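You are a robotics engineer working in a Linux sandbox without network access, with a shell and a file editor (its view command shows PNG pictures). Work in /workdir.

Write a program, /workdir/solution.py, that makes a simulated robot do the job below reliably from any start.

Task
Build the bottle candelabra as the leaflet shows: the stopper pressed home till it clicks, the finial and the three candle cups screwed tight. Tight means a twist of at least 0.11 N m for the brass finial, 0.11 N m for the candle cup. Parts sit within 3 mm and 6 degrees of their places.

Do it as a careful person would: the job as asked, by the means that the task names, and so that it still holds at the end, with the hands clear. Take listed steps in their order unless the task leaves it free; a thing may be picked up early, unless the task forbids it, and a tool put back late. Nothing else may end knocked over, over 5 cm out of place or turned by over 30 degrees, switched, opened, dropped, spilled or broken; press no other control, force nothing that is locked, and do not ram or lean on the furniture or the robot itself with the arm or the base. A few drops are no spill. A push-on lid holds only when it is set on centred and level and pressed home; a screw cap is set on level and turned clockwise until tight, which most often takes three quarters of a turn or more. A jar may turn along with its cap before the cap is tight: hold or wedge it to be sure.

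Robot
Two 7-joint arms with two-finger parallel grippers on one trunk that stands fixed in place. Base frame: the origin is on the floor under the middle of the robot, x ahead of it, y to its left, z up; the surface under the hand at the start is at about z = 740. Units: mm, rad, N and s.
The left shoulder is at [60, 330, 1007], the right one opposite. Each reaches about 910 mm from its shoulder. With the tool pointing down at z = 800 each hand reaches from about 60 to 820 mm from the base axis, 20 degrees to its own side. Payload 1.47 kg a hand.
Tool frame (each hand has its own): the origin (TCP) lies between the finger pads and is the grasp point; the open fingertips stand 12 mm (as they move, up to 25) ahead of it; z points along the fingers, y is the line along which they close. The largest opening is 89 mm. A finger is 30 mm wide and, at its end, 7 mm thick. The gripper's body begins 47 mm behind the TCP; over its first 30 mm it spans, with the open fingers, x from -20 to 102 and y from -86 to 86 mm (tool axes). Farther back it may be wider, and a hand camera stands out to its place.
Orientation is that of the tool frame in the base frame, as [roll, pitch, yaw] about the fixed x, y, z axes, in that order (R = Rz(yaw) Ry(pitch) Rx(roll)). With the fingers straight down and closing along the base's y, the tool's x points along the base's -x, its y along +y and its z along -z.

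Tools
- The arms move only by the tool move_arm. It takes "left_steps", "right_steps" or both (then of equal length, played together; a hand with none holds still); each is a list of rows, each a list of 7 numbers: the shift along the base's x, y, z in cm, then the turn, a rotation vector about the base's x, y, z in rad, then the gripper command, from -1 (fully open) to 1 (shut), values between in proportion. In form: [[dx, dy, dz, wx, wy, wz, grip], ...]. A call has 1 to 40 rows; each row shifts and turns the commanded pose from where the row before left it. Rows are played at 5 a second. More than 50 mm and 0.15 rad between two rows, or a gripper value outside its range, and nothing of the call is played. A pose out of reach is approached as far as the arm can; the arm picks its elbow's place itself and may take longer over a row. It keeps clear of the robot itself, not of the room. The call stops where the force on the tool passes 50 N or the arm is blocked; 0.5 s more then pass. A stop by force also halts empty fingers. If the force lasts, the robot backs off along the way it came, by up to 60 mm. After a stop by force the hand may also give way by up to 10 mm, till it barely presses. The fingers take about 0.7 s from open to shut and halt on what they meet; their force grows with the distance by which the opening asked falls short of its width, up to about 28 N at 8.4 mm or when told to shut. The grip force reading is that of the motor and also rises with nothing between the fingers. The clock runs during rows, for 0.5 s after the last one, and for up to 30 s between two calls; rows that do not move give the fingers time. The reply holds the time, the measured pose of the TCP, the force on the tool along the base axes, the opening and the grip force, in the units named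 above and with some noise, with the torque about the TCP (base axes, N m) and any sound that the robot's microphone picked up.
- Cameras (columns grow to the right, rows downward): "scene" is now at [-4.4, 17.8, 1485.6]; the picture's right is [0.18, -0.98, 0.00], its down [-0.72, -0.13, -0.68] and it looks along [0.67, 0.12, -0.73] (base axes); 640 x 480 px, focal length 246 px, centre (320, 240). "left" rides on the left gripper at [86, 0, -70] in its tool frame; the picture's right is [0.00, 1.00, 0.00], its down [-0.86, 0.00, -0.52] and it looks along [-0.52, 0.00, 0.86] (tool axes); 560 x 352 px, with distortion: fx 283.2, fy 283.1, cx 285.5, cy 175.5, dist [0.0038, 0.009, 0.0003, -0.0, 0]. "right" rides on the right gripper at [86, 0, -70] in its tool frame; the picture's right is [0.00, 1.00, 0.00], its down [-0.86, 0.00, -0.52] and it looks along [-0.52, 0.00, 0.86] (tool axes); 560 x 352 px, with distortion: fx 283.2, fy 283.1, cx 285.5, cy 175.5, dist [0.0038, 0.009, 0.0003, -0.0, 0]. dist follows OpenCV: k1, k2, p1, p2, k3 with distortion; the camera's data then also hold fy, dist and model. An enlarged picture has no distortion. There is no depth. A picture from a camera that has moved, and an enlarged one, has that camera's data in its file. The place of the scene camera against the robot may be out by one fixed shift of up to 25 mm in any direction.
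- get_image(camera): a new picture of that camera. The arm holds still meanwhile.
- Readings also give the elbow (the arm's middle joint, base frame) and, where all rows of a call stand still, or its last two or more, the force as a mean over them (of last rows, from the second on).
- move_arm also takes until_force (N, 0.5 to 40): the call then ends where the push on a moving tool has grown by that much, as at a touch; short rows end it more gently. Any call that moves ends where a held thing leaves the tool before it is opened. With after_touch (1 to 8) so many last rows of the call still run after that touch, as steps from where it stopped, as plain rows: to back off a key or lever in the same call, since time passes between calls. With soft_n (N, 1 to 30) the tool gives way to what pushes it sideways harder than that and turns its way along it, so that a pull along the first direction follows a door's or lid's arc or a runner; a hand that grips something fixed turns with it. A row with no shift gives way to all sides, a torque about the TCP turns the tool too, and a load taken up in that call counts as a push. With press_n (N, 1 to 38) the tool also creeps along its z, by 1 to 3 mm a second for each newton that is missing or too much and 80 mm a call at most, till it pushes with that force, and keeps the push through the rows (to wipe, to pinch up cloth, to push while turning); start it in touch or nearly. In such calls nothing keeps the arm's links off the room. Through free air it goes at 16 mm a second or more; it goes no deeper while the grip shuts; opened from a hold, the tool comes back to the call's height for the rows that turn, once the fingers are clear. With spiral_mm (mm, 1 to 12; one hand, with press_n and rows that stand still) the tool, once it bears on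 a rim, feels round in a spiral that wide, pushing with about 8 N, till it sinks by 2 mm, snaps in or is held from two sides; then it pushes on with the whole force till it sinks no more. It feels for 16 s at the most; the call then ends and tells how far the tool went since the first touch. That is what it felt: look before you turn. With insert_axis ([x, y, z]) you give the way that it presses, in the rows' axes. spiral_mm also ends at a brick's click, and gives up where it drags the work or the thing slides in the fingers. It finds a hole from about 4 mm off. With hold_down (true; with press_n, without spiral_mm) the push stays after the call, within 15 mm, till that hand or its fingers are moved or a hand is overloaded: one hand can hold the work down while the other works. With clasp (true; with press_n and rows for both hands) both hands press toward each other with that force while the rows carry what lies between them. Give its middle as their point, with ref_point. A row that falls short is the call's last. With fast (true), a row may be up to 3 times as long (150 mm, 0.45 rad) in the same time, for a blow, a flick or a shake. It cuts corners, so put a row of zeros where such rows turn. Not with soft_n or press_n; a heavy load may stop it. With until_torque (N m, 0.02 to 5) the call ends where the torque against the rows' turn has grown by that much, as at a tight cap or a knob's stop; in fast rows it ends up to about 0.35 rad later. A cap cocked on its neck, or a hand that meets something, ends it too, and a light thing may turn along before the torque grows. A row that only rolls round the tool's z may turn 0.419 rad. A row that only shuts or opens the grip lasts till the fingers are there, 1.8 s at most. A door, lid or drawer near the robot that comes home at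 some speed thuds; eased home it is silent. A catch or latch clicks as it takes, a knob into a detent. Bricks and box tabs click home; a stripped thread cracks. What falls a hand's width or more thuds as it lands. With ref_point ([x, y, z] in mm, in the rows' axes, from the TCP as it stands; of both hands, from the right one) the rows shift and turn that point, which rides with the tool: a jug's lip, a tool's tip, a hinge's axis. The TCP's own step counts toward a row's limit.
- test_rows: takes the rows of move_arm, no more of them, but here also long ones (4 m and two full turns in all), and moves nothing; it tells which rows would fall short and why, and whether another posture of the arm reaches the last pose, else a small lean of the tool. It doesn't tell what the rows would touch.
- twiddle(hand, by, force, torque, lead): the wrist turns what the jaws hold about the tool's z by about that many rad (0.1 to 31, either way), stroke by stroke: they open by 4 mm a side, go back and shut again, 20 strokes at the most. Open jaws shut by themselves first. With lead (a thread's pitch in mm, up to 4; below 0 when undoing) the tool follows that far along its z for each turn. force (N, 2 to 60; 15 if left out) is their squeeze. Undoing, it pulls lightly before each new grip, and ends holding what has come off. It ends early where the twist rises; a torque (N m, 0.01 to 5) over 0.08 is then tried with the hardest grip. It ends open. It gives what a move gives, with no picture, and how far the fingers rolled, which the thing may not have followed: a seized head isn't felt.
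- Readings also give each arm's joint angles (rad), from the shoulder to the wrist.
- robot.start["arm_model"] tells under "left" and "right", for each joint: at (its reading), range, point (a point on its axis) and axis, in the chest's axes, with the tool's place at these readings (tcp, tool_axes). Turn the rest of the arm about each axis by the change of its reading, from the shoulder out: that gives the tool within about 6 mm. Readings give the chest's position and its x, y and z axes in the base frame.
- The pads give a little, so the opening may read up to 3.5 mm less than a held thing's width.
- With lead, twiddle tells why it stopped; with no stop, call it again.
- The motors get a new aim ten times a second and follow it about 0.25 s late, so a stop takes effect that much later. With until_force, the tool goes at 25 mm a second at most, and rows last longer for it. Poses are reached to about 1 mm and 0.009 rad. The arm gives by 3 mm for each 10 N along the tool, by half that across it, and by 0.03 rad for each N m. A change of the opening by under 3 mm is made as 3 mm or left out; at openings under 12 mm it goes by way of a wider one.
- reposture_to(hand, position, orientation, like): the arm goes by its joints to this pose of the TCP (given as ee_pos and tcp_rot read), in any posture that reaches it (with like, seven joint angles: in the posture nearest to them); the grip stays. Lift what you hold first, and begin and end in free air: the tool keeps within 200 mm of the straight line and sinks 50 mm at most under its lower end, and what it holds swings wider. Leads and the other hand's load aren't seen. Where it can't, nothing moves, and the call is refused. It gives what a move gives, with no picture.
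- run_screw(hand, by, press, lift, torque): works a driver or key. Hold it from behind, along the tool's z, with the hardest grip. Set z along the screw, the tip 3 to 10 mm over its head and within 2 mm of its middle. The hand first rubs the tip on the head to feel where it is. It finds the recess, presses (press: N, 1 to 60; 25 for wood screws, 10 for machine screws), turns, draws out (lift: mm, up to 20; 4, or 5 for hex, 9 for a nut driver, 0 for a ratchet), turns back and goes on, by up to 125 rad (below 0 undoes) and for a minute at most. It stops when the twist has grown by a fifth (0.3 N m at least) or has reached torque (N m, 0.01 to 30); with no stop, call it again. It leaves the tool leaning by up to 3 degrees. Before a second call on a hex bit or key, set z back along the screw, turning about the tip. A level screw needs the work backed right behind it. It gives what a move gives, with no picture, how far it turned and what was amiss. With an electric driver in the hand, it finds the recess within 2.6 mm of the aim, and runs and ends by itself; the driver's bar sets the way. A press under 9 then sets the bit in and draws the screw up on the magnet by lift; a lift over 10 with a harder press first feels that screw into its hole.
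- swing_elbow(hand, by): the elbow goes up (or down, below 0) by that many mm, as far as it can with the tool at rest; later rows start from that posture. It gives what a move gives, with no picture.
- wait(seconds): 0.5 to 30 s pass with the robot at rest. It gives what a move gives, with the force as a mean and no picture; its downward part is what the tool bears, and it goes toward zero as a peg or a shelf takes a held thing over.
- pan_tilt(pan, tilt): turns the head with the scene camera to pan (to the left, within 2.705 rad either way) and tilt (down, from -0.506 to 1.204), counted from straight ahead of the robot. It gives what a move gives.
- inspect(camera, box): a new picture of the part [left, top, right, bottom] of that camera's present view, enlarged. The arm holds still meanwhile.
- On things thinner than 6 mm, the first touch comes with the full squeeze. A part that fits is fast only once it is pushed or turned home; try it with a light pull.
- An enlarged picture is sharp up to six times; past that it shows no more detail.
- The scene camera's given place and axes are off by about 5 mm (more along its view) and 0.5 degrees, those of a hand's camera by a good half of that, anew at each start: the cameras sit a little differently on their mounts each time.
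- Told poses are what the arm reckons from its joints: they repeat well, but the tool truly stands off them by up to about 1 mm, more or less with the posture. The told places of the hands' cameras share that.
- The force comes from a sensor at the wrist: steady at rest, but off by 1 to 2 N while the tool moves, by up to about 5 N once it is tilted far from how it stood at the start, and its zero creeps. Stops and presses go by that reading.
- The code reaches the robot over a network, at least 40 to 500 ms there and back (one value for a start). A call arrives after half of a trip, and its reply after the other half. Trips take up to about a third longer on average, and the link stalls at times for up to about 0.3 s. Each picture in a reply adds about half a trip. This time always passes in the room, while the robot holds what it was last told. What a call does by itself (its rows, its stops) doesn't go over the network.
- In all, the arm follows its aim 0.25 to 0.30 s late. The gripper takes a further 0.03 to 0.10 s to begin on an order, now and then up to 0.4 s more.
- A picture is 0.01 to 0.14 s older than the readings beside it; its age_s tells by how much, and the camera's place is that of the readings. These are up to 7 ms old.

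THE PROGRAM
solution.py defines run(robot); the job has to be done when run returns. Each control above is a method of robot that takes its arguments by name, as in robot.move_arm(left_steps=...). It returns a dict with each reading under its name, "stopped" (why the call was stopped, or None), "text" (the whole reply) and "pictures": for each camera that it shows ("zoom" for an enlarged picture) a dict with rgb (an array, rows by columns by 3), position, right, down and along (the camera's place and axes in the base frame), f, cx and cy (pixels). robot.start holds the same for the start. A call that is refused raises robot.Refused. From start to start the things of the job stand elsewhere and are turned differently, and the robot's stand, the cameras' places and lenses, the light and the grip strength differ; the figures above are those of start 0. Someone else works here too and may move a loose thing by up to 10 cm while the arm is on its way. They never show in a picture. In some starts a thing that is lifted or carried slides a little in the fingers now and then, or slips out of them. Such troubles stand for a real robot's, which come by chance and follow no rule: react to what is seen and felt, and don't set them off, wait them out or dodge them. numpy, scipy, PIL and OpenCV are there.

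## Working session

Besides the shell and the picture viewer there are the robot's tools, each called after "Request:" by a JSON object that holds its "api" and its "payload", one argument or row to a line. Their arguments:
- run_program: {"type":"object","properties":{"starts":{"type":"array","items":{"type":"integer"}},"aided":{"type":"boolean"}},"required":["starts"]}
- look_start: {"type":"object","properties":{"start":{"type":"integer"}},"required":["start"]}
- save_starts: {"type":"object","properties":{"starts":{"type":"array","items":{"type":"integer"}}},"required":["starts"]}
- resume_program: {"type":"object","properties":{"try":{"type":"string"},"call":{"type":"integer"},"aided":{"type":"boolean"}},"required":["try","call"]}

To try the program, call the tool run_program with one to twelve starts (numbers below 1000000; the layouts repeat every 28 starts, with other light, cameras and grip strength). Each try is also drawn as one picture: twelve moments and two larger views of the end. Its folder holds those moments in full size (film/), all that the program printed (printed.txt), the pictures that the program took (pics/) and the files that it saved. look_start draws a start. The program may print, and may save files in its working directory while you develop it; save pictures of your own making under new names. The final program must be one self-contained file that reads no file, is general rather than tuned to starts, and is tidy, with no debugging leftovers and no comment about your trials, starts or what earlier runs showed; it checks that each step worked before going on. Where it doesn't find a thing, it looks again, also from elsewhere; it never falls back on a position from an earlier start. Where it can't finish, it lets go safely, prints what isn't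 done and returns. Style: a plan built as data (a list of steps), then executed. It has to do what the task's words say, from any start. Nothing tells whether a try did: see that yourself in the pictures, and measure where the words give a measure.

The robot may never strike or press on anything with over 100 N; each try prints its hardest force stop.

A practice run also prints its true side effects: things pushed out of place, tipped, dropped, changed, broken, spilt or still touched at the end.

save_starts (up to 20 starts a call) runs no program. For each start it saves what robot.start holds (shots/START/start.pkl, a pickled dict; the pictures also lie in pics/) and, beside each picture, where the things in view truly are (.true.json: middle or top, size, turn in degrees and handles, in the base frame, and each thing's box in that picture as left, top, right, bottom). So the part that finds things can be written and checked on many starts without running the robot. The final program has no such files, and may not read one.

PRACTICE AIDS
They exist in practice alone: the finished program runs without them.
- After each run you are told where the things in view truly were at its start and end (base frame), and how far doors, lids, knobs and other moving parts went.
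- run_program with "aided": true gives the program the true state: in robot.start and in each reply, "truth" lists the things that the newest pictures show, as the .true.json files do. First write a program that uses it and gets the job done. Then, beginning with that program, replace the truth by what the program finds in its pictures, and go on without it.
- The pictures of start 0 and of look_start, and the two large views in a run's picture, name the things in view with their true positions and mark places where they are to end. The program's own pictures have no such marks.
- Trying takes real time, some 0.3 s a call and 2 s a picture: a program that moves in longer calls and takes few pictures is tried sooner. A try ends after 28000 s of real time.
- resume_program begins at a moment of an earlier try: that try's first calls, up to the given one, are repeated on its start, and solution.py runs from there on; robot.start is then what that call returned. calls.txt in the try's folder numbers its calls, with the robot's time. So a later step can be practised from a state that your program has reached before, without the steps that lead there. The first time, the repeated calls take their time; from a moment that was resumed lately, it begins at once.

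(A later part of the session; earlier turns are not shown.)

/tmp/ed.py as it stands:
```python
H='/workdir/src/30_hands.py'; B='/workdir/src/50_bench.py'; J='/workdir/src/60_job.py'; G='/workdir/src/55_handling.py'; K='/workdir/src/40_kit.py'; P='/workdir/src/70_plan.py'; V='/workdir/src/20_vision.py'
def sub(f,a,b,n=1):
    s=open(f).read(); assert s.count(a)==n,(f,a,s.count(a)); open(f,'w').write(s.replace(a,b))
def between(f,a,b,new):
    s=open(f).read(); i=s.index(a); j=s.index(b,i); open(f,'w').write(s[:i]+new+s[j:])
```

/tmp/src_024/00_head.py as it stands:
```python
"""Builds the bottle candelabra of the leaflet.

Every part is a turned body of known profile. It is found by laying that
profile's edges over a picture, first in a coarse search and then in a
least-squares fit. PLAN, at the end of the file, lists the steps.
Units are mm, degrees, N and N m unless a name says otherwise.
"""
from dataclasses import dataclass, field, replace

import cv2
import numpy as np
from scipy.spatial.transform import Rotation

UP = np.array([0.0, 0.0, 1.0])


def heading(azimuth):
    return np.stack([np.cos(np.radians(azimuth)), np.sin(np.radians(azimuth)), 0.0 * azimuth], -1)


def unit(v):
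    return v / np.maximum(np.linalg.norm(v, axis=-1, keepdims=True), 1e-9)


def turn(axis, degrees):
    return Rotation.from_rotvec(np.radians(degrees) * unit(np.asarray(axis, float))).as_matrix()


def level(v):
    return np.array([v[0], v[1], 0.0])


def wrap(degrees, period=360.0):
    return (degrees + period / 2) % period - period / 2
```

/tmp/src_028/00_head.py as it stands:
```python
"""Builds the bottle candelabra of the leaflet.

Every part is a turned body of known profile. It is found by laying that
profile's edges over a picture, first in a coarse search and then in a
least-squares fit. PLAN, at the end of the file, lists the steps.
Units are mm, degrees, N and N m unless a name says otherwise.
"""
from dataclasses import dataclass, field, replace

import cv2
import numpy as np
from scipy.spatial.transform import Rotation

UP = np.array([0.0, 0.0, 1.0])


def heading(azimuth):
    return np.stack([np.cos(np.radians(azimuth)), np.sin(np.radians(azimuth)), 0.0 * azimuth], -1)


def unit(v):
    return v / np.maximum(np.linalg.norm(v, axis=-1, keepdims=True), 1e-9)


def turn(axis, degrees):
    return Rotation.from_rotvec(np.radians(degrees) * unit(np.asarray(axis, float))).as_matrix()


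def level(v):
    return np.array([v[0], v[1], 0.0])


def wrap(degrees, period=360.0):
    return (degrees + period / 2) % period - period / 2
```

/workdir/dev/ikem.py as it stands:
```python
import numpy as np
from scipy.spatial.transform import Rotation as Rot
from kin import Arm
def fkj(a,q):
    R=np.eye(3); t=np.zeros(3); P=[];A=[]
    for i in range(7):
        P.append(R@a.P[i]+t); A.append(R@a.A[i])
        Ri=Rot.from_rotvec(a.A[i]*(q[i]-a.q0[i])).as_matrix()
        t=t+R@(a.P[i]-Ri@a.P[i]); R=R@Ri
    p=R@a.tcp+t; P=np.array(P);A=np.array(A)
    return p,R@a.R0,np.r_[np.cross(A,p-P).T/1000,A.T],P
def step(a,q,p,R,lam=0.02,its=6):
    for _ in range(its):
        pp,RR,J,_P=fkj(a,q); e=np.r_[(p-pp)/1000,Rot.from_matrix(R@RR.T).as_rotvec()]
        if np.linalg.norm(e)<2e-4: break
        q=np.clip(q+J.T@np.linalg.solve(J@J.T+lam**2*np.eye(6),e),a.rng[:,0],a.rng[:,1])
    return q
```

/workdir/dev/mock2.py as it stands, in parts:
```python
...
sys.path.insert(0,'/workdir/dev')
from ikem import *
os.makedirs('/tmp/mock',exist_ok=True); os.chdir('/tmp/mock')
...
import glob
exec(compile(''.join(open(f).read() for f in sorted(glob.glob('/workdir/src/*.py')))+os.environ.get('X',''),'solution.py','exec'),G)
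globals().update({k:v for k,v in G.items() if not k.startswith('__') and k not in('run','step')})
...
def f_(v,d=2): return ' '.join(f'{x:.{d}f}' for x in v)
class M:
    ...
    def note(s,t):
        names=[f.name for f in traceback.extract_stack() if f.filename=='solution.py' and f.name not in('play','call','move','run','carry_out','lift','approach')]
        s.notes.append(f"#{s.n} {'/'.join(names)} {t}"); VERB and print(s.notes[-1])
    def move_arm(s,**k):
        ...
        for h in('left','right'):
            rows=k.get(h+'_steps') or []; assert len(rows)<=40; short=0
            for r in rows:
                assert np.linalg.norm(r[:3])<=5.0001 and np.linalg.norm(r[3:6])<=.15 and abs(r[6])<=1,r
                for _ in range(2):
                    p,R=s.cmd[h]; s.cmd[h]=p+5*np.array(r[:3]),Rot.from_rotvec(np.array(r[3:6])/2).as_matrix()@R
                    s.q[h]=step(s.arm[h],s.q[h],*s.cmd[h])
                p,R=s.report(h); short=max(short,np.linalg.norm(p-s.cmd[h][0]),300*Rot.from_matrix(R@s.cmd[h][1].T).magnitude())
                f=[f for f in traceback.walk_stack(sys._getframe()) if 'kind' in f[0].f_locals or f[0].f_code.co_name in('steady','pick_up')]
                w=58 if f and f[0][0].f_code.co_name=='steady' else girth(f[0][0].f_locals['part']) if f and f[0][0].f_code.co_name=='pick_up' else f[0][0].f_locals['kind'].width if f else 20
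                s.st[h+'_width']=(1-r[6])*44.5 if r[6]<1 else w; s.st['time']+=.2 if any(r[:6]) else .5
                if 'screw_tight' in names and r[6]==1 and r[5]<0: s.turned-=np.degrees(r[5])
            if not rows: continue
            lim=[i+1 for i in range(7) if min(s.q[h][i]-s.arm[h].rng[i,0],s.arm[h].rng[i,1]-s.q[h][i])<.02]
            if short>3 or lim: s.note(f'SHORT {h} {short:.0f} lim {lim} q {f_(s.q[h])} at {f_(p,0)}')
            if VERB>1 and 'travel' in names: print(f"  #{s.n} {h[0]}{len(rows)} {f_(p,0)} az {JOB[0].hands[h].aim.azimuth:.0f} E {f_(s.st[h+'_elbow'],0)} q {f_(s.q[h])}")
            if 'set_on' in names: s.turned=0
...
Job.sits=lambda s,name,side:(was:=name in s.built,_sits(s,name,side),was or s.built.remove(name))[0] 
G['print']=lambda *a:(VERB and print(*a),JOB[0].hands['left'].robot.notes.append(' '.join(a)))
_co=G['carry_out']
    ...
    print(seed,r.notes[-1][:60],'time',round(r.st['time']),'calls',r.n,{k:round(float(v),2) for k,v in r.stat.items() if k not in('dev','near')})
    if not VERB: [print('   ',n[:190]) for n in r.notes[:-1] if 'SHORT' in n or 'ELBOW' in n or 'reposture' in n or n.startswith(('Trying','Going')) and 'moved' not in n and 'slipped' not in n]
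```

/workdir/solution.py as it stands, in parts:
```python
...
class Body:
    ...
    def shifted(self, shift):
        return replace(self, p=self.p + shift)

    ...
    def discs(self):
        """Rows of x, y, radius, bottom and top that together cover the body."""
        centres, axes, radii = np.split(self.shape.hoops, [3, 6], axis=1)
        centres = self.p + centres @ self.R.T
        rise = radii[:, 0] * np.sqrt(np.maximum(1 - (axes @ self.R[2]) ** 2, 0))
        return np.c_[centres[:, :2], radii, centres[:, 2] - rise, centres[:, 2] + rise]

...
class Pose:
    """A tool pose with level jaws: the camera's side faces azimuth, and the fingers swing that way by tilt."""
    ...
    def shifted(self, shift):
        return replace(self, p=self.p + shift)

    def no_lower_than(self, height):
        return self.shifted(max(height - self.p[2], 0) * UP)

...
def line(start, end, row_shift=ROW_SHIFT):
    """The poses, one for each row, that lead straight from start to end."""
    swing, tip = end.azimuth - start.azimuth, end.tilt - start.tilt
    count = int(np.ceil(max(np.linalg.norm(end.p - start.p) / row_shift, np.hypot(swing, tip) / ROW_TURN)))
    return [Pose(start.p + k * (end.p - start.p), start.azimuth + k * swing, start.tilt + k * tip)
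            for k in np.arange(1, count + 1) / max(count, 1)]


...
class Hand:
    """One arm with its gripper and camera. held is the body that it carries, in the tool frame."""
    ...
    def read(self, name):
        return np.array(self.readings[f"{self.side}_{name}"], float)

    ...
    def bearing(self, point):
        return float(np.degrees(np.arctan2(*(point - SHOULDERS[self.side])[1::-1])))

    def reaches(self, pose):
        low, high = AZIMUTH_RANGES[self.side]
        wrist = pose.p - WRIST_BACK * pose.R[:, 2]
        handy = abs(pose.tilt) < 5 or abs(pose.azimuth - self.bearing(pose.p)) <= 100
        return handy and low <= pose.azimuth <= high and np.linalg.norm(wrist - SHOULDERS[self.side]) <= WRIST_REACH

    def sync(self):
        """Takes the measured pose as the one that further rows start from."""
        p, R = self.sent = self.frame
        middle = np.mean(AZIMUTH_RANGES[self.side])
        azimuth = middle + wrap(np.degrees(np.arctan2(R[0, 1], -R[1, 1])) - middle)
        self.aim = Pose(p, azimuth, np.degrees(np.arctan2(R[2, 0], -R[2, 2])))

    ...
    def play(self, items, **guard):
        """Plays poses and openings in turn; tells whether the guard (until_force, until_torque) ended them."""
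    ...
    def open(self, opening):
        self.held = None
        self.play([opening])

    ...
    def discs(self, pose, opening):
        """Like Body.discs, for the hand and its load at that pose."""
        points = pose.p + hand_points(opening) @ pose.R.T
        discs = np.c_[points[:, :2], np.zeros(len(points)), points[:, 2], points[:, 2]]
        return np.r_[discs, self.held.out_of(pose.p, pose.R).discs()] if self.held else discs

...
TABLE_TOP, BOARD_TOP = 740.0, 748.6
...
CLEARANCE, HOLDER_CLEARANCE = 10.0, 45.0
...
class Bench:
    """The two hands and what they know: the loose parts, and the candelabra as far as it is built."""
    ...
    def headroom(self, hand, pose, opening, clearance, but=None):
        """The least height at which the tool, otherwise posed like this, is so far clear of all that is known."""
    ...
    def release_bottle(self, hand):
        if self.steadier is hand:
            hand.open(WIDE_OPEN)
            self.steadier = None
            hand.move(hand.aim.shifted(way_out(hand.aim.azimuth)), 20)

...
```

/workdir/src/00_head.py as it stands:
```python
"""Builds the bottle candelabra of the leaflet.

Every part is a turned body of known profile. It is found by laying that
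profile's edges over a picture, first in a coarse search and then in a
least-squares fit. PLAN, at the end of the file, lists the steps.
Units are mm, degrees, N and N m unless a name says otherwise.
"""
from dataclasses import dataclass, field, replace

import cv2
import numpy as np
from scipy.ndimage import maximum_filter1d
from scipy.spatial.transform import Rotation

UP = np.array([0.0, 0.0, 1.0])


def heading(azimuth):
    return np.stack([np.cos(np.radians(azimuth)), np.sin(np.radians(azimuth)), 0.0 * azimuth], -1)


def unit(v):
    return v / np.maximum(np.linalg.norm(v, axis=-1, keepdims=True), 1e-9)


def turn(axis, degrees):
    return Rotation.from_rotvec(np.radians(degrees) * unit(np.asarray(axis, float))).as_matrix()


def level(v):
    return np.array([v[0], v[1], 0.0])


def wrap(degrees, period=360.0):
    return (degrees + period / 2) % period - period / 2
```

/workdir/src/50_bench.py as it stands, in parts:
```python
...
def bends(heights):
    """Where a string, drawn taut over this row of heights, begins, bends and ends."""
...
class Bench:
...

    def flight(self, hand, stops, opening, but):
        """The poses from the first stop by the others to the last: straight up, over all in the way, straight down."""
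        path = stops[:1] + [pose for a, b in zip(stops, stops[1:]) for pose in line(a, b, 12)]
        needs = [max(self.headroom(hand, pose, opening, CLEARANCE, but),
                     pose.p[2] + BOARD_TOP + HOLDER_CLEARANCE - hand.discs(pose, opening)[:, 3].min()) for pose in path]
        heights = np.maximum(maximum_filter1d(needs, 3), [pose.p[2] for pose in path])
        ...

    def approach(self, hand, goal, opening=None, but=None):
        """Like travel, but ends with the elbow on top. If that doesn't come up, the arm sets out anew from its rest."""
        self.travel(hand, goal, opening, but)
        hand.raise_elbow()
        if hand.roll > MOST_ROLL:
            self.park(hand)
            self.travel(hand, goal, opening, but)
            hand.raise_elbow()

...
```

```bash
cd /workdir && python3 - <<'E'
exec(open('/tmp/ed.py').read())
between(B,"    def flight","    def approach",'''    def corners(self, hand, start, goal, opening, but):
        """The corners of the lowest way from over start to over goal that is clear of all that is known."""
        path = [start, *line(start, goal, 12)]
        needs = [max(self.headroom(hand, pose, opening, CLEARANCE, but),
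                     pose.p[2] + BOARD_TOP + HOLDER_CLEARANCE - hand.discs(pose, opening)[:, 3].min()) for pose in path]
        heights = np.maximum(maximum_filter1d(needs, 3), [pose.p[2] for pose in path])
        return [path[k].no_lower_than(heights[k]) for k in bends(heights)]

    def travel(self, hand, goal, opening=None, but=None):
        """Goes up, over all in the way and down to goal; by a detour if the direct way would strain the arm.

        The opening is taken once the hand is up.
        """
        self.release_bottle(hand)
        widest = hand.width if hand.held else max(hand.opening, opening or 0)
        ways = []
        for stops in hand.routes(goal):
            corners = [pose for a, b in zip(stops, stops[1:]) for pose in self.corners(hand, a, b, widest, but)]
            rise = line(hand.aim, corners[0], 25)
            rest = [pose for a, b in zip(corners, corners[1:]) for pose in line(a, b) + [b]] + line(corners[-1], goal, 25)
            ways.append((hand.strain(rise + rest), rise, rest))
            if ways[-1][0] <= 1:
                break
        _, rise, rest = min(ways, key=lambda way: way[0])
        jaws = [] if opening in (None, hand.opening) else [opening]
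        hand.play(rise + rise[-1:] + jaws + rest + rest[-1:])

''')
sub(H,"    def sync(self):",'''    def routes(self, goal):
        """Lists of poses that lead to goal: the direct one first, then some with a stop on the way."""
        yield [self.aim, goal]
        for share, swing, tilt in product((0.5, 1, 0), (0, 35, -35), (15, 42)):
            p = self.aim.p + share * (goal.p - self.aim.p)
            stop = Pose(p, self.bearing(p) + swing, tilt)
            if self.reaches(stop.shifted(40 * UP)):
                yield [self.aim, stop, goal]

    def strain(self, poses):
        return self.arm.strain(self.read("joint angles"), poses)

    def sync(self):''')
sub('src/00_head.py',"replace\n","replace\nfrom itertools import product\n")
s=open('dev/mock2.py').read()
s=s.replace("G['print']=","""_strain=Hand.strain; _routes=Hand.routes; TRIED=[]
def strain(s,poses): v=_strain(s,poses); TRIED.append(v); return v
Hand.strain=strain
_travel=Bench.travel
def travel(s,hand,goal,*a,**k):
    s.release_bottle(hand); TRIED.clear(); st=hand.aim; q=hand.read('joint angles')
    try: _travel(s,hand,goal,*a,**k)
    finally:
        if len(TRIED)>1: hand.robot.note(f"DETOUR{' BAD' if min(TRIED)>1 else ''} {hand.side[0]} {f_(st.p,0)} {st.azimuth:.0f}/{st.tilt:.0f} > {f_(goal.p,0)} {goal.azimuth:.0f}/{goal.tilt:.0f} n={len(TRIED)} {TRIED[0]:.2f}>{min(TRIED):.2f}")
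Bench.travel=travel
G['print']=""")
s=s.replace("if 'SHORT' in n or","if 'DETOUR' in n or 'SHORT' in n or").replace("'solution.py'","'sol.py'")
open('dev/mock2.py','w').write(s)
E
(python3 dev/mock2.py 1; T=.25 python3 dev/mock2.py 2 3 4 ) > /tmp/o1 2>&1 &
T=.25 python3 dev/mock2.py 6 7 8 9 > /tmp/o2 2>&1; wait; cat /tmp/o1 /tmp/o2 | cut -c1-200
```

```text
Traceback (most recent call last):
  File "/workdir/dev/mock2.py", line 121, in <module>
    r=M(seed); G['run'](r)
  File "/workdir/dev/mock2.py", line 16, in __init__
    s.arm={h:Arm(s.start['arm_model'][h]) for h in('left','right')}; s.q={h:np.array(s.start[h+'_joint angles']) for h in s.arm}
             ~~~^^^^^^^^^^^^^^^^^^^^^^^^^
TypeError: Arm.__init__() missing 1 required positional argument: 'chest'
Traceback (most recent call last):
  File "/workdir/dev/mock2.py", line 121, in <module>
    r=M(seed); G['run'](r)
  File "/workdir/dev/mock2.py", line 16, in __init__
    s.arm={h:Arm(s.start['arm_model'][h]) for h in('left','right')}; s.q={h:np.array(s.start[h+'_joint angles']) for h in s.arm}
             ~~~^^^^^^^^^^^^^^^^^^^^^^^^^
TypeError: Arm.__init__() missing 1 required positional argument: 'chest'
Traceback (most recent call last):
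  File "/workdir/dev/mock2.py", line 121, in <module>
    r=M(seed); G['run'](r)
  File "/workdir/dev/mock2.py", line 16, in __init__
    s.arm={h:Arm(s.start['arm_model'][h]) for h in('left','right')}; s.q={h:np.array(s.start[h+'_joint angles']) for h in s.arm}
             ~~~^^^^^^^^^^^^^^^^^^^^^^^^^
TypeError: Arm.__init__() missing 1 required positional argument: 'chest'
```

```bash
cd /workdir && sed -i "s/s.arm={h:Arm(/s.arm={h:kin.Arm(/; s/^from ikem import \*/from ikem import *\nimport kin/" dev/mock2.py
(python3 dev/mock2.py 1; T=.25 python3 dev/mock2.py 2 3 4 ) > /tmp/o1 2>&1 &
T=.25 python3 dev/mock2.py 6 7 8 9 > /tmp/o2 2>&1; wait; cat /tmp/o1 /tmp/o2 | cut -c1-200
```

```text
1 The candelabra is built. time 1049 calls 359 {'elbow': -477.63, 'repost': 12.0, 'q1': 1.95, 'low': 995.63, 'swing': 9.0}
    #44 set_on/line_up/steady DETOUR r 620 -400 1000 -5/15 > 560 70 849 0/75 n=3 1.40>0.96
    #83 square_bracket/sits/look_over/park DETOUR BAD r 557 70 849 -0/75 > 620 -400 1000 -5/15 n=19 1.30>1.28
    #84 square_bracket/sits/look_over/park/reposture reposture right dev 114 low 893 from 1.12 0.73 -1.60 1.84 0.89 1.17 -0.60 to -0.08 0.11 -0.05 1.90 0.02 0.87 -0.05
    #124 set_on/line_up/steady DETOUR l 620 480 1000 10/15 > 560 70 849 0/75 n=3 1.57>0.90
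    #196 set_on/take/pick_up/park DETOUR l 557 70 849 -0/75 > 620 480 1000 10/15 n=3 3.12>0.85
    #204 set_on/line_up/steady DETOUR l 620 480 1000 10/15 > 560 70 849 0/75 n=3 1.57>0.90
    #261 set_on/take/pick_up/park DETOUR l 557 70 849 -0/75 > 620 480 1000 10/15 n=3 3.12>0.85
    #268 set_on/line_up/steady DETOUR l 620 480 1000 10/15 > 560 70 849 0/75 n=3 1.57>0.90
    #325 square_bracket/sits/look_over/park DETOUR l 557 70 849 -0/75 > 620 480 1000 10/15 n=3 3.12>0.85
2 The candelabra is built. time 1231 calls 407 {'elbow': -439.27, 'repost': 36.0, 'q1': 1.95, 'low': 996.15, 'swing': 7.0}
    #52 set_on/take/choose/survey/admit/look_over DETOUR l 620 480 1000 10/15 > 506 93 842 -28/42 n=2 2.03>0.76
    #65 set_on/take/choose/survey/admit/look_over DETOUR l 620 480 1000 10/15 > 499 123 842 -25/42 n=2 2.77>0.80
    #66 set_on/take/pick_up DETOUR l 499 123 842 -25/42 > 555 97 827 -92/0 n=2 1.49>0.75
    #70 set_on/line_up/steady DETOUR r 620 -400 1000 -5/15 > 560 70 849 0/75 n=3 1.40>0.96
    #109 square_bracket/sits/look_over/park DETOUR BAD r 557 70 849 -0/75 > 620 -400 1000 -5/15 n=19 1.29>1.28
    #110 square_bracket/sits/look_over/park/reposture reposture right dev 116 low 891 from 1.12 0.74 -1.60 1.84 0.90 1.18 -0.61 to -0.08 0.11 -0.05 1.90 0.02 0.87 -0.05
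    #127 set_on/take/pick_up DETOUR r 544 -44 833 31/42 > 593 -10 828 -29/42 n=2 1.07>0.65
    #160 set_on/line_up/steady DETOUR l 620 480 1000 10/15 > 560 70 849 0/75 n=3 1.57>0.90
    #232 set_on/take/park DETOUR l 557 70 849 -0/75 > 620 480 1000 10/15 n=3 3.95>0.85
    #252 set_on/line_up/steady DETOUR l 620 480 1000 10/15 > 560 70 849 0/75 n=3 1.57>0.90
    #309 set_on/take/pick_up/park DETOUR l 557 70 849 -0/75 > 620 480 1000 10/15 n=3 3.95>0.85
    #316 set_on/line_up/steady DETOUR l 620 480 1000 10/15 > 560 70 849 0/75 n=3 1.57>0.90
    #373 square_bracket/sits/look_over/park DETOUR l 557 70 849 -0/75 > 620 480 1000 10/15 n=3 3.95>0.85
3 The candelabra is built. time 1244 calls 415 {'elbow': -459.01, 'repost': 36.0, 'q1': 1.95, 'low': 995.68, 'swing': 9.0}
    #44 set_on/line_up/steady DETOUR r 620 -400 1000 -5/15 > 560 70 849 0/75 n=3 1.40>0.96
    #83 square_bracket/sits/look_over/park DETOUR BAD r 557 70 849 -0/75 > 620 -400 1000 -5/15 n=19 1.30>1.28
    #84 square_bracket/sits/look_over/park/reposture reposture right dev 114 low 893 from 1.12 0.73 -1.60 1.84 0.89 1.17 -0.60 to -0.08 0.11 -0.05 1.90 0.02 0.87 -0.05
    #114 recover/park DETOUR r 552 -71 828 58/42 > 620 -400 1000 -5/15 n=2 1.10>0.95
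    #126 set_on/take/pick_up DETOUR r 538 -124 833 23/42 > 590 -99 828 -7/42 n=2 6.45>0.69
    #131 set_on/line_up DETOUR BAD r 590 -99 778 -7/42 > 621 110 999 38/42 n=17 1.12>1.12
    #159 set_on/line_up DETOUR BAD r 554 -34 778 61/42 > 618 -10 999 30/42 n=19 1.13>1.13
    #168 set_on/line_up/steady DETOUR l 620 480 1000 10/15 > 560 70 849 0/75 n=3 1.57>0.90
    #240 set_on/take/pick_up/park DETOUR l 557 70 849 -0/75 > 620 480 1000 10/15 n=3 3.04>0.85
    #248 set_on/line_up/steady DETOUR l 620 480 1000 10/15 > 560 70 849 0/75 n=3 1.57>0.90
    #305 set_on/take/park DETOUR l 557 70 849 -0/75 > 620 480 1000 10/15 n=3 3.04>0.85
    #320 set_on/take/pick_up DETOUR BAD r 537 -293 845 4/42 > 594 -292 841 34/42 n=19 1.22>1.02
    #323 set_on/line_up DETOUR BAD r 594 -292 791 34/42 > 633 -26 1013 65/42 n=19 1.16>1.16
    #324 set_on/line_up/steady DETOUR l 620 480 1000 10/15 > 560 70 849 0/75 n=3 1.57>0.90
    #381 square_bracket/sits/look_over/park DETOUR l 557 70 849 -0/75 > 620 480 1000 10/15 n=3 3.04>0.85
4 The candelabra is built. time 1186 calls 402 {'elbow': -448.79, 'repost': 30.0, 'q1': 1.95, 'low': 996.21, 'swing': 12.0}
    #58 set_on/line_up/steady DETOUR r 620 -400 1000 -5/15 > 560 70 849 0/75 n=3 1.40>0.96
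    #97 square_bracket/sits/look_over/park DETOUR BAD r 557 70 849 -0/75 > 620 -400 1000 -5/15 n=19 1.29>1.28
    #98 square_bracket/sits/look_over/park/reposture reposture right dev 116 low 891 from 1.12 0.74 -1.60 1.83 0.90 1.18 -0.61 to -0.08 0.11 -0.05 1.90 0.02 0.87 -0.05
    #138 set_on/line_up/steady DETOUR l 620 480 1000 10/15 > 560 70 849 0/75 n=3 1.57>0.90
    #210 set_on/take/park DETOUR l 557 70 849 -0/75 > 620 480 1000 10/15 n=3 3.42>0.85
    #245 set_on/line_up/steady DETOUR l 620 480 1000 10/15 > 560 70 849 0/75 n=3 1.57>0.90
    #302 set_on/take/pick_up/park DETOUR l 557 70 849 -0/75 > 620 480 1000 10/15 n=3 3.42>0.85
    #311 set_on/line_up/steady DETOUR l 620 480 1000 10/15 > 560 70 849 0/75 n=3 1.57>0.90
    #368 square_bracket/sits/look_over/park DETOUR l 557 70 849 -0/75 > 620 480 1000 10/15 n=3 3.42>0.85
6 The candelabra is built. time 1503 calls 491 {'elbow': -476.56, 'repost': 54.0, 'q1': 1.95, 'low': 904.11, 'swing': 14.0}
    #44 set_on/line_up/steady DETOUR r 620 -400 1000 -5/15 > 560 70 849 0/75 n=3 1.40>0.96
    #83 square_bracket/sits/look_over/park DETOUR BAD r 557 70 849 -0/75 > 620 -400 1000 -5/15 n=19 1.30>1.28
    #84 square_bracket/sits/look_over/park/reposture reposture right dev 114 low 893 from 1.12 0.73 -1.60 1.84 0.89 1.17 -0.60 to -0.08 0.11 -0.05 1.90 0.02 0.87 -0.05
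    #124 set_on/take DETOUR r 534 -258 833 9/42 > 592 -251 828 39/42 n=9 1.03>0.98
    #125 recover/park DETOUR r 592 -251 828 39/42 > 620 -400 1000 -5/15 n=2 1.00>0.81
    #137 set_on/take/pick_up DETOUR r 579 -335 833 -1/42 > 637 -333 828 -31/42 n=2 1.32>0.68
    #142 set_on/line_up DETOUR BAD r 637 -333 778 -31/42 > 618 -10 1000 30/42 n=19 1.13>1.12
    #155 set_on/take/choose/survey/admit/look_over DETOUR r 620 -400 1000 -5/15 > 503 -100 871 28/42 n=2 3.08>0.77
    #156 set_on/take/fetch/pick_up DETOUR r 503 -100 871 28/42 > 559 -72 831 -45/0 n=2 26.04>0.71
    #164 set_on/take/fetch/pick_up DETOUR r 573 -221 781 172/-0 > 566 -220 831 -8/68 n=2 2.53>0.91
    #183 set_on/take/choose/survey/admit/look_over DETOUR r 620 -400 1000 -5/15 > 495 -189 844 18/42 n=2 1.49>0.87
    #184 set_on/take/pick_up DETOUR r 495 -189 844 18/42 > 551 -173 839 48/42 n=8 1.05>0.92
    #189 set_on/line_up DETOUR BAD r 551 -173 789 48/42 > 618 -10 1000 30/42 n=19 1.21>1.20
    #204 recover/park DETOUR r 589 -16 828 -30/42 > 620 -400 1000 -5/15 n=14 1.15>0.99
    #233 set_on/take/fetch/pick_up DETOUR r 454 -139 871 25/42 > 505 -104 835 -60/42 n=2 1.61>0.85
    #241 set_on/take/pick_up/travel SHORT right 334 lim [] q 0.20 0.72 0.48 1.88 -0.65 -0.06 0.13 at 568 132 838
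    #241 set_on/take/pick_up DETOUR r 562 141 777 142/-33 > 568 132 839 57/42 n=5 2.24>0.83
    #256 set_on/line_up/steady DETOUR l 620 480 1000 10/15 > 560 70 849 0/75 n=3 1.57>0.90
    #328 set_on/take/pick_up/park DETOUR l 557 70 849 -0/75 > 620 480 1000 10/15 n=3 3.03>0.85
    #336 set_on/line_up/steady DETOUR l 620 480 1000 10/15 > 560 70 849 0/75 n=3 1.57>0.90
    #393 set_on/take/pick_up/park DETOUR l 557 70 849 -0/75 > 620 480 1000 10/15 n=3 3.03>0.85
    #400 set_on/line_up/steady DETOUR l 620 480 1000 10/15 > 560 70 849 0/75 n=3 1.57>0.90
    #457 square_bracket/sits/look_over/park DETOUR l 557 70 849 -0/75 > 620 480 1000 10/15 n=3 3.03>0.85
7 The candelabra is built. time 1195 calls 401 {'elbow': -474.36, 'repost': 30.0, 'q1': 1.95, 'low': 995.69, 'swing': 11.0}
    #54 set_on/take/pick_up DETOUR l 526 132 842 -23/42 > 583 108 827 -150/0 n=2 1.18>0.76
    #58 set_on/line_up/steady DETOUR r 620 -400 1000 -5/15 > 560 70 849 0/75 n=3 1.40>0.96
    #97 square_bracket/sits/look_over/park DETOUR BAD r 557 70 849 -0/75 > 620 -400 1000 -5/15 n=19 1.30>1.28
    #98 square_bracket/sits/look_over/park/reposture reposture right dev 113 low 894 from 1.12 0.72 -1.60 1.84 0.89 1.17 -0.60 to -0.08 0.11 -0.05 1.90 0.02 0.87 -0.05
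    #138 set_on/line_up/steady DETOUR l 620 480 1000 10/15 > 560 70 849 0/75 n=3 1.57>0.90
    #210 set_on/take/pick_up/park DETOUR l 557 70 849 -0/75 > 620 480 1000 10/15 n=3 3.80>0.85
    #218 set_on/line_up/steady DETOUR l 620 480 1000 10/15 > 560 70 849 0/75 n=3 1.57>0.90
    #275 set_on/take/park DETOUR l 557 70 849 -0/75 > 620 480 1000 10/15 n=3 3.80>0.85
    #290 set_on/take DETOUR r 554 -251 845 9/42 > 612 -245 841 39/42 n=4 1.07>0.98
    #303 set_on/take/pick_up DETOUR r 522 -255 845 9/42 > 578 -243 841 -21/42 n=3 1.80>0.81
    #308 set_on/line_up DETOUR BAD r 578 -243 791 -21/42 > 633 -26 1012 65/42 n=19 1.17>1.17
    #310 set_on/line_up/steady DETOUR l 620 480 1000 10/15 > 560 70 849 0/75 n=3 1.57>0.90
    #367 square_bracket/sits/look_over/park DETOUR l 557 70 849 -0/75 > 620 480 1000 10/15 n=3 3.80>0.85
8 The candelabra is built. time 1095 calls 373 {'elbow': -446.84, 'repost': 18.0, 'q1': 1.95, 'low': 995.68, 'swing': 10.0}
    #44 set_on/line_up/steady DETOUR r 620 -400 1000 -5/15 > 560 70 849 0/75 n=3 1.40>0.96
    #83 square_bracket/sits/look_over/park DETOUR BAD r 557 70 849 -0/75 > 620 -400 1000 -5/15 n=19 1.30>1.28
    #84 square_bracket/sits/look_over/park/reposture reposture right dev 114 low 893 from 1.12 0.73 -1.60 1.84 0.89 1.17 -0.60 to -0.08 0.11 -0.05 1.90 0.02 0.87 -0.05
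    #124 set_on/line_up/steady DETOUR l 620 480 1000 10/15 > 560 70 849 0/75 n=3 1.57>0.90
    #196 set_on/take/park DETOUR l 557 70 849 -0/75 > 620 480 1000 10/15 n=3 3.18>0.85
    #217 set_on/line_up DETOUR BAD r 567 -109 791 54/42 > 638 97 1012 73/42 n=16 1.13>1.13
    #218 set_on/line_up/steady DETOUR l 620 480 1000 10/15 > 560 70 849 0/75 n=3 1.57>0.90
    #275 set_on/take/pick_up/park DETOUR l 557 70 849 -0/75 > 620 480 1000 10/15 n=3 3.18>0.85
    #282 set_on/line_up/steady DETOUR l 620 480 1000 10/15 > 560 70 849 0/75 n=3 1.57>0.90
    #339 square_bracket/sits/look_over/park DETOUR l 557 70 849 -0/75 > 620 480 1000 10/15 n=3 3.18>0.85
9 The candelabra is built. time 1283 calls 430 {'elbow': -477.04, 'repost': 37.0, 'q1': 1.96, 'low': 996.69, 'swing': 11.0}
    #44 set_on/line_up/steady DETOUR r 620 -400 1000 -5/15 > 560 70 849 0/75 n=3 1.40>0.96
    #83 square_bracket/sits/look_over/park DETOUR BAD r 557 70 849 -0/75 > 620 -400 1000 -5/15 n=19 1.29>1.28
    #84 square_bracket/sits/look_over/park/reposture reposture right dev 117 low 890 from 1.12 0.74 -1.61 1.83 0.91 1.19 -0.61 to -0.08 0.11 -0.05 1.90 0.02 0.87 -0.05
    #117 set_on/take/choose/survey/admit/look_over DETOUR l 620 480 1000 10/15 > 481 170 833 -21/42 n=2 2.54>0.88
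    #171 set_on/line_up DETOUR BAD r 609 -112 791 -9/42 > 741 36 1013 65/42 n=16 1.06>1.06
    #173 set_on/line_up/steady DETOUR l 620 480 1000 10/15 > 560 70 849 0/75 n=3 1.57>0.90
    #245 set_on/take/park DETOUR l 557 70 849 -0/75 > 620 480 1000 10/15 n=3 3.01>0.85
    #261 set_on/take/pick_up DETOUR r 593 -312 845 2/42 > 650 -313 841 32/42 n=2 1.44>0.99
    #266 set_on/line_up DETOUR BAD r 650 -313 791 32/42 > 638 97 1012 73/42 n=16 1.06>1.06
    #267 set_on/line_up/steady DETOUR l 620 480 1000 10/15 > 560 70 849 0/75 n=3 1.57>0.90
    #324 set_on/take/fetch/pick_up/park DETOUR l 557 70 849 -0/75 > 620 480 1000 10/15 n=3 3.01>0.85
    #338 set_on/line_up DETOUR r 570 -222 791 12/42 > 633 -26 1012 65/42 n=2 1.02>0.71
    #339 set_on/line_up/steady DETOUR l 620 480 1000 10/15 > 560 70 849 0/75 n=3 1.57>0.90
    #396 square_bracket/sits/look_over/park DETOUR l 557 70 849 -0/75 > 620 480 1000 10/15 n=3 3.01>0.85
```

```bash
cd /workdir && python3 - <<'E'
s=open('dev/mock2.py').read()
s=s.replace("                f=[f for f in traceback.walk","                if s.n==int(os.environ.get('N',-1)): print(f_(r,3),'|',f_(s.cmd[h][0],0),'|',f_(p,0),'|',f_(s.q[h]))\n                f=[f for f in traceback.walk")
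open('dev/mock2.py','w').write(s)
E
N=241 T=.25 python3 dev/mock2.py 6 2>&1 | head -30
```

```text
-0.000 -0.000 2.030 0.000 0.000 0.000 -0.330 | 562 141 797 | 562 141 797 | 0.92 0.99 -0.00 1.12 -0.64 1.13 -1.25
-0.000 -0.000 2.030 0.000 0.000 0.000 -0.330 | 562 141 817 | 562 141 817 | 0.92 0.96 -0.00 1.12 -0.64 1.16 -1.27
-0.000 -0.000 -0.000 0.000 0.000 0.000 -0.330 | 562 141 817 | 562 141 817 | 0.92 0.96 -0.00 1.12 -0.64 1.16 -1.27
0.000 0.000 0.000 0.000 0.000 0.000 -0.600 | 562 141 817 | 562 141 817 | 0.92 0.96 -0.00 1.12 -0.64 1.16 -1.27
0.020 -0.040 3.300 0.065 0.077 -0.086 -0.600 | 562 141 850 | 562 141 850 | 0.88 0.94 0.04 1.01 -0.53 1.27 -1.31
0.020 -0.040 3.310 0.071 0.071 -0.087 -0.600 | 563 140 884 | 563 140 884 | 0.84 0.95 0.07 0.88 -0.44 1.38 -1.33
0.020 -0.030 3.310 0.078 0.065 -0.087 -0.600 | 563 140 917 | 563 140 917 | 0.81 0.98 0.10 0.72 -0.35 1.50 -1.33
0.020 -0.040 3.310 0.082 0.058 -0.086 -0.600 | 563 140 950 | 563 139 950 | 0.79 1.08 0.11 0.43 -0.27 1.67 -1.32
0.000 0.000 -0.000 0.000 -0.000 -0.000 -0.600 | 563 140 950 | 563 139 950 | 0.79 1.10 0.10 0.40 -0.26 1.69 -1.32
0.020 -0.040 0.900 0.087 0.050 -0.087 -0.600 | 563 139 959 | 563 139 959 | 0.75 1.09 0.14 0.38 -0.19 1.69 -1.26
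0.020 -0.030 0.910 0.092 0.043 -0.087 -0.600 | 563 139 968 | 563 139 968 | 0.73 1.20 0.18 0.15 -0.14 1.78 -1.20
0.030 -0.040 0.910 0.094 0.034 -0.086 -0.600 | 564 139 977 | 564 139 977 | 0.71 1.28 0.22 -0.01 -0.10 1.82 -1.13
-0.000 0.000 -0.000 0.000 0.000 -0.000 -0.600 | 564 139 977 | 564 139 977 | 0.71 1.28 0.22 -0.01 -0.10 1.82 -1.13
0.020 -0.030 0.110 0.098 0.026 -0.087 -0.600 | 564 138 978 | 536 139 903 | 0.72 1.41 0.26 -0.05 -0.06 1.89 -1.07
0.020 -0.040 0.110 0.099 0.018 -0.087 -0.600 | 564 138 979 | 446 100 806 | 0.74 1.57 0.29 -0.05 -0.02 2.14 -1.00
-0.000 -0.000 -0.000 -0.000 0.000 0.000 -0.600 | 564 138 979 | 428 96 776 | 0.76 1.62 0.29 -0.05 -0.02 2.15 -1.00
0.020 -0.040 -0.000 0.100 0.009 -0.086 -0.600 | 564 138 979 | 392 113 695 | 0.83 1.75 0.29 -0.05 -0.03 2.05 -0.92
0.020 -0.030 -0.000 0.101 0.001 -0.087 -0.600 | 564 137 979 | 564 137 979 | -0.14 0.84 1.15 1.46 -0.47 0.88 -0.61
0.000 -0.000 -0.000 -0.000 -0.000 -0.000 -0.600 | 564 137 979 | 564 137 979 | -0.14 0.84 1.15 1.46 -0.47 0.88 -0.61
0.020 -0.040 -0.300 0.100 -0.009 -0.087 -0.600 | 565 137 976 | 565 137 976 | -0.22 0.82 1.17 1.61 -0.46 0.68 -0.55
0.020 -0.040 -0.290 0.099 -0.017 -0.087 -0.600 | 565 136 973 | 565 136 973 | -0.28 0.81 1.17 1.73 -0.47 0.48 -0.48
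0.000 0.000 -0.000 0.000 -0.000 0.000 -0.600 | 565 136 973 | 565 136 973 | -0.28 0.81 1.17 1.73 -0.47 0.48 -0.48
0.000 0.000 -0.470 0.000 -0.000 0.000 -0.600 | 565 136 969 | 565 136 969 | -0.28 0.81 1.16 1.74 -0.47 0.47 -0.48
0.000 0.000 0.000 0.000 -0.000 0.000 -0.600 | 565 136 969 | 565 136 969 | -0.28 0.81 1.16 1.74 -0.47 0.47 -0.48
0.100 -0.150 0.400 0.000 -0.000 -0.118 -0.600 | 566 135 973 | 566 135 973 | -0.25 0.72 1.10 1.79 -0.48 0.38 -0.33
-0.000 -0.000 0.000 0.000 -0.000 0.000 -0.600 | 566 135 973 | 566 135 973 | -0.25 0.72 1.10 1.79 -0.48 0.38 -0.33
0.090 -0.160 0.010 0.000 -0.000 -0.118 -0.600 | 567 133 973 | 567 133 973 | -0.19 0.63 1.00 1.83 -0.48 0.30 -0.17
0.090 -0.160 -0.000 0.000 -0.000 -0.119 -0.600 | 568 132 973 | 568 132 973 | -0.09 0.55 0.88 1.85 -0.50 0.25 0.00
0.000 -0.000 -0.000 0.000 -0.000 0.000 -0.600 | 568 132 973 | 568 132 973 | -0.09 0.55 0.88 1.85 -0.50 0.25 0.00
0.000 -0.000 -2.240 0.000 -0.000 0.000 -0.600 | 568 132 950 | 568 132 950 | -0.05 0.57 0.82 1.87 -0.54 0.19 0.03
```

```bash
cd /workdir && X='
_s=Arm.strain
def _st(s,angles,poses):
    v=_s(s,angles,poses)
    if abs(poses[-1].azimuth-57)<1 and abs(poses[-1].p[1]-132)<2:
        import sys; sys.stdout.write(f"{v:.2f} {np.round(angles,2)} "+" ".join(f"{p.p[2]:.0f}/{p.azimuth:.0f}/{p.tilt:.0f}" for p in poses)+"\n")
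    return v
Arm.strain=_st
' T=.25 python3 dev/mock2.py 6 2>&1 | head -8 | cut -c1-420
```

```text
2.24 [ 0.92  1.02 -0.01  1.11 -0.65  1.11 -1.24] 797/142/-33 818/142/-33 850/138/-29 882/134/-26 915/130/-22 947/125/-18 947/125/-18 960/120/-13 974/114/-8 974/114/-8 975/108/-3 976/103/2 976/103/2 977/97/7 977/97/7 977/91/12 977/86/17 977/80/22 977/74/27 977/69/32 977/63/37 977/63/37 975/57/42 975/57/42 952/57/42 929/57/42 907/57/42 884/57/42 861/57/42 839/57/42
9.38 [ 0.92  1.02 -0.01  1.11 -0.65  1.11 -1.24] 797/142/-33 818/142/-33 849/137/-31 881/132/-28 913/127/-26 945/122/-23 945/122/-23 958/116/-20 971/109/-17 971/109/-17 972/103/-14 973/96/-11 974/89/-7 974/83/-4 974/83/-4 974/76/-1 974/69/2 974/69/2 974/63/5 974/63/5 962/56/9 949/49/12 949/49/12 916/48/13 882/46/13 849/44/14 815/43/15 815/43/15 816/43/15 816/43/15 856/45/18 896/46/22 936/48/25 975/50/28 975/50/28 975
2.79 [ 0.92  1.02 -0.01  1.11 -0.65  1.11 -1.24] 797/142/-33 818/142/-33 850/138/-29 882/133/-26 915/128/-22 947/124/-19 947/124/-19 956/117/-14 965/111/-10 974/105/-5 974/105/-5 974/99/-0 974/93/4 974/93/4 973/86/9 972/80/14 971/74/19 970/68/23 969/61/28 969/61/28 947/55/33 947/55/33 915/52/35 882/49/37 850/46/40 818/43/42 818/43/42 818/43/42 818/43/42 856/44/42 895/45/42 934/46/42 973/48/42 973/48/42 973/53/42 973/
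3.06 [ 0.92  1.02 -0.01  1.11 -0.65  1.11 -1.24] 797/142/-33 818/142/-33 850/138/-30 882/134/-26 914/129/-23 947/125/-20 947/125/-20 956/119/-16 965/113/-11 974/107/-7 974/107/-7 975/101/-2 975/101/-2 975/95/2 975/89/6 975/89/6 974/84/11 973/78/15 973/78/15 972/78/15 972/78/15 975/74/20 977/70/26 977/70/26 977/66/31 977/61/37 977/61/37 975/57/42 975/57/42 952/57/42 929/57/42 907/57/42 884/57/42 861/57/42 839/57/42
0.83 [ 0.92  1.02 -0.01  1.11 -0.65  1.11 -1.24] 797/142/-33 818/142/-33 851/137/-27 884/132/-21 917/127/-16 950/122/-10 950/122/-10 959/118/-4 968/113/2 977/108/7 977/108/7 978/103/13 979/98/19 979/98/19 979/93/25 979/88/30 979/88/30 976/83/36 973/78/42 973/78/42 969/78/42 969/78/42 973/71/42 973/71/42 973/64/42 973/57/42 973/57/42 950/57/42 928/57/42 906/57/42 883/57/42 861/57/42 839/57/42
6 The candelabra is built. time 1503 calls 491 {'elbow': -476.56, 'repost': 54.0, 'q1': 1.95, 'low': 904.11, 'swing': 14.0}
    #44 set_on/line_up/steady DETOUR r 620 -400 1000 -5/15 > 560 70 849 0/75 n=3 1.40>0.96
    #83 square_bracket/sits/look_over/park DETOUR BAD r 557 70 849 -0/75 > 620 -400 1000 -5/15 n=19 1.30>1.28
```

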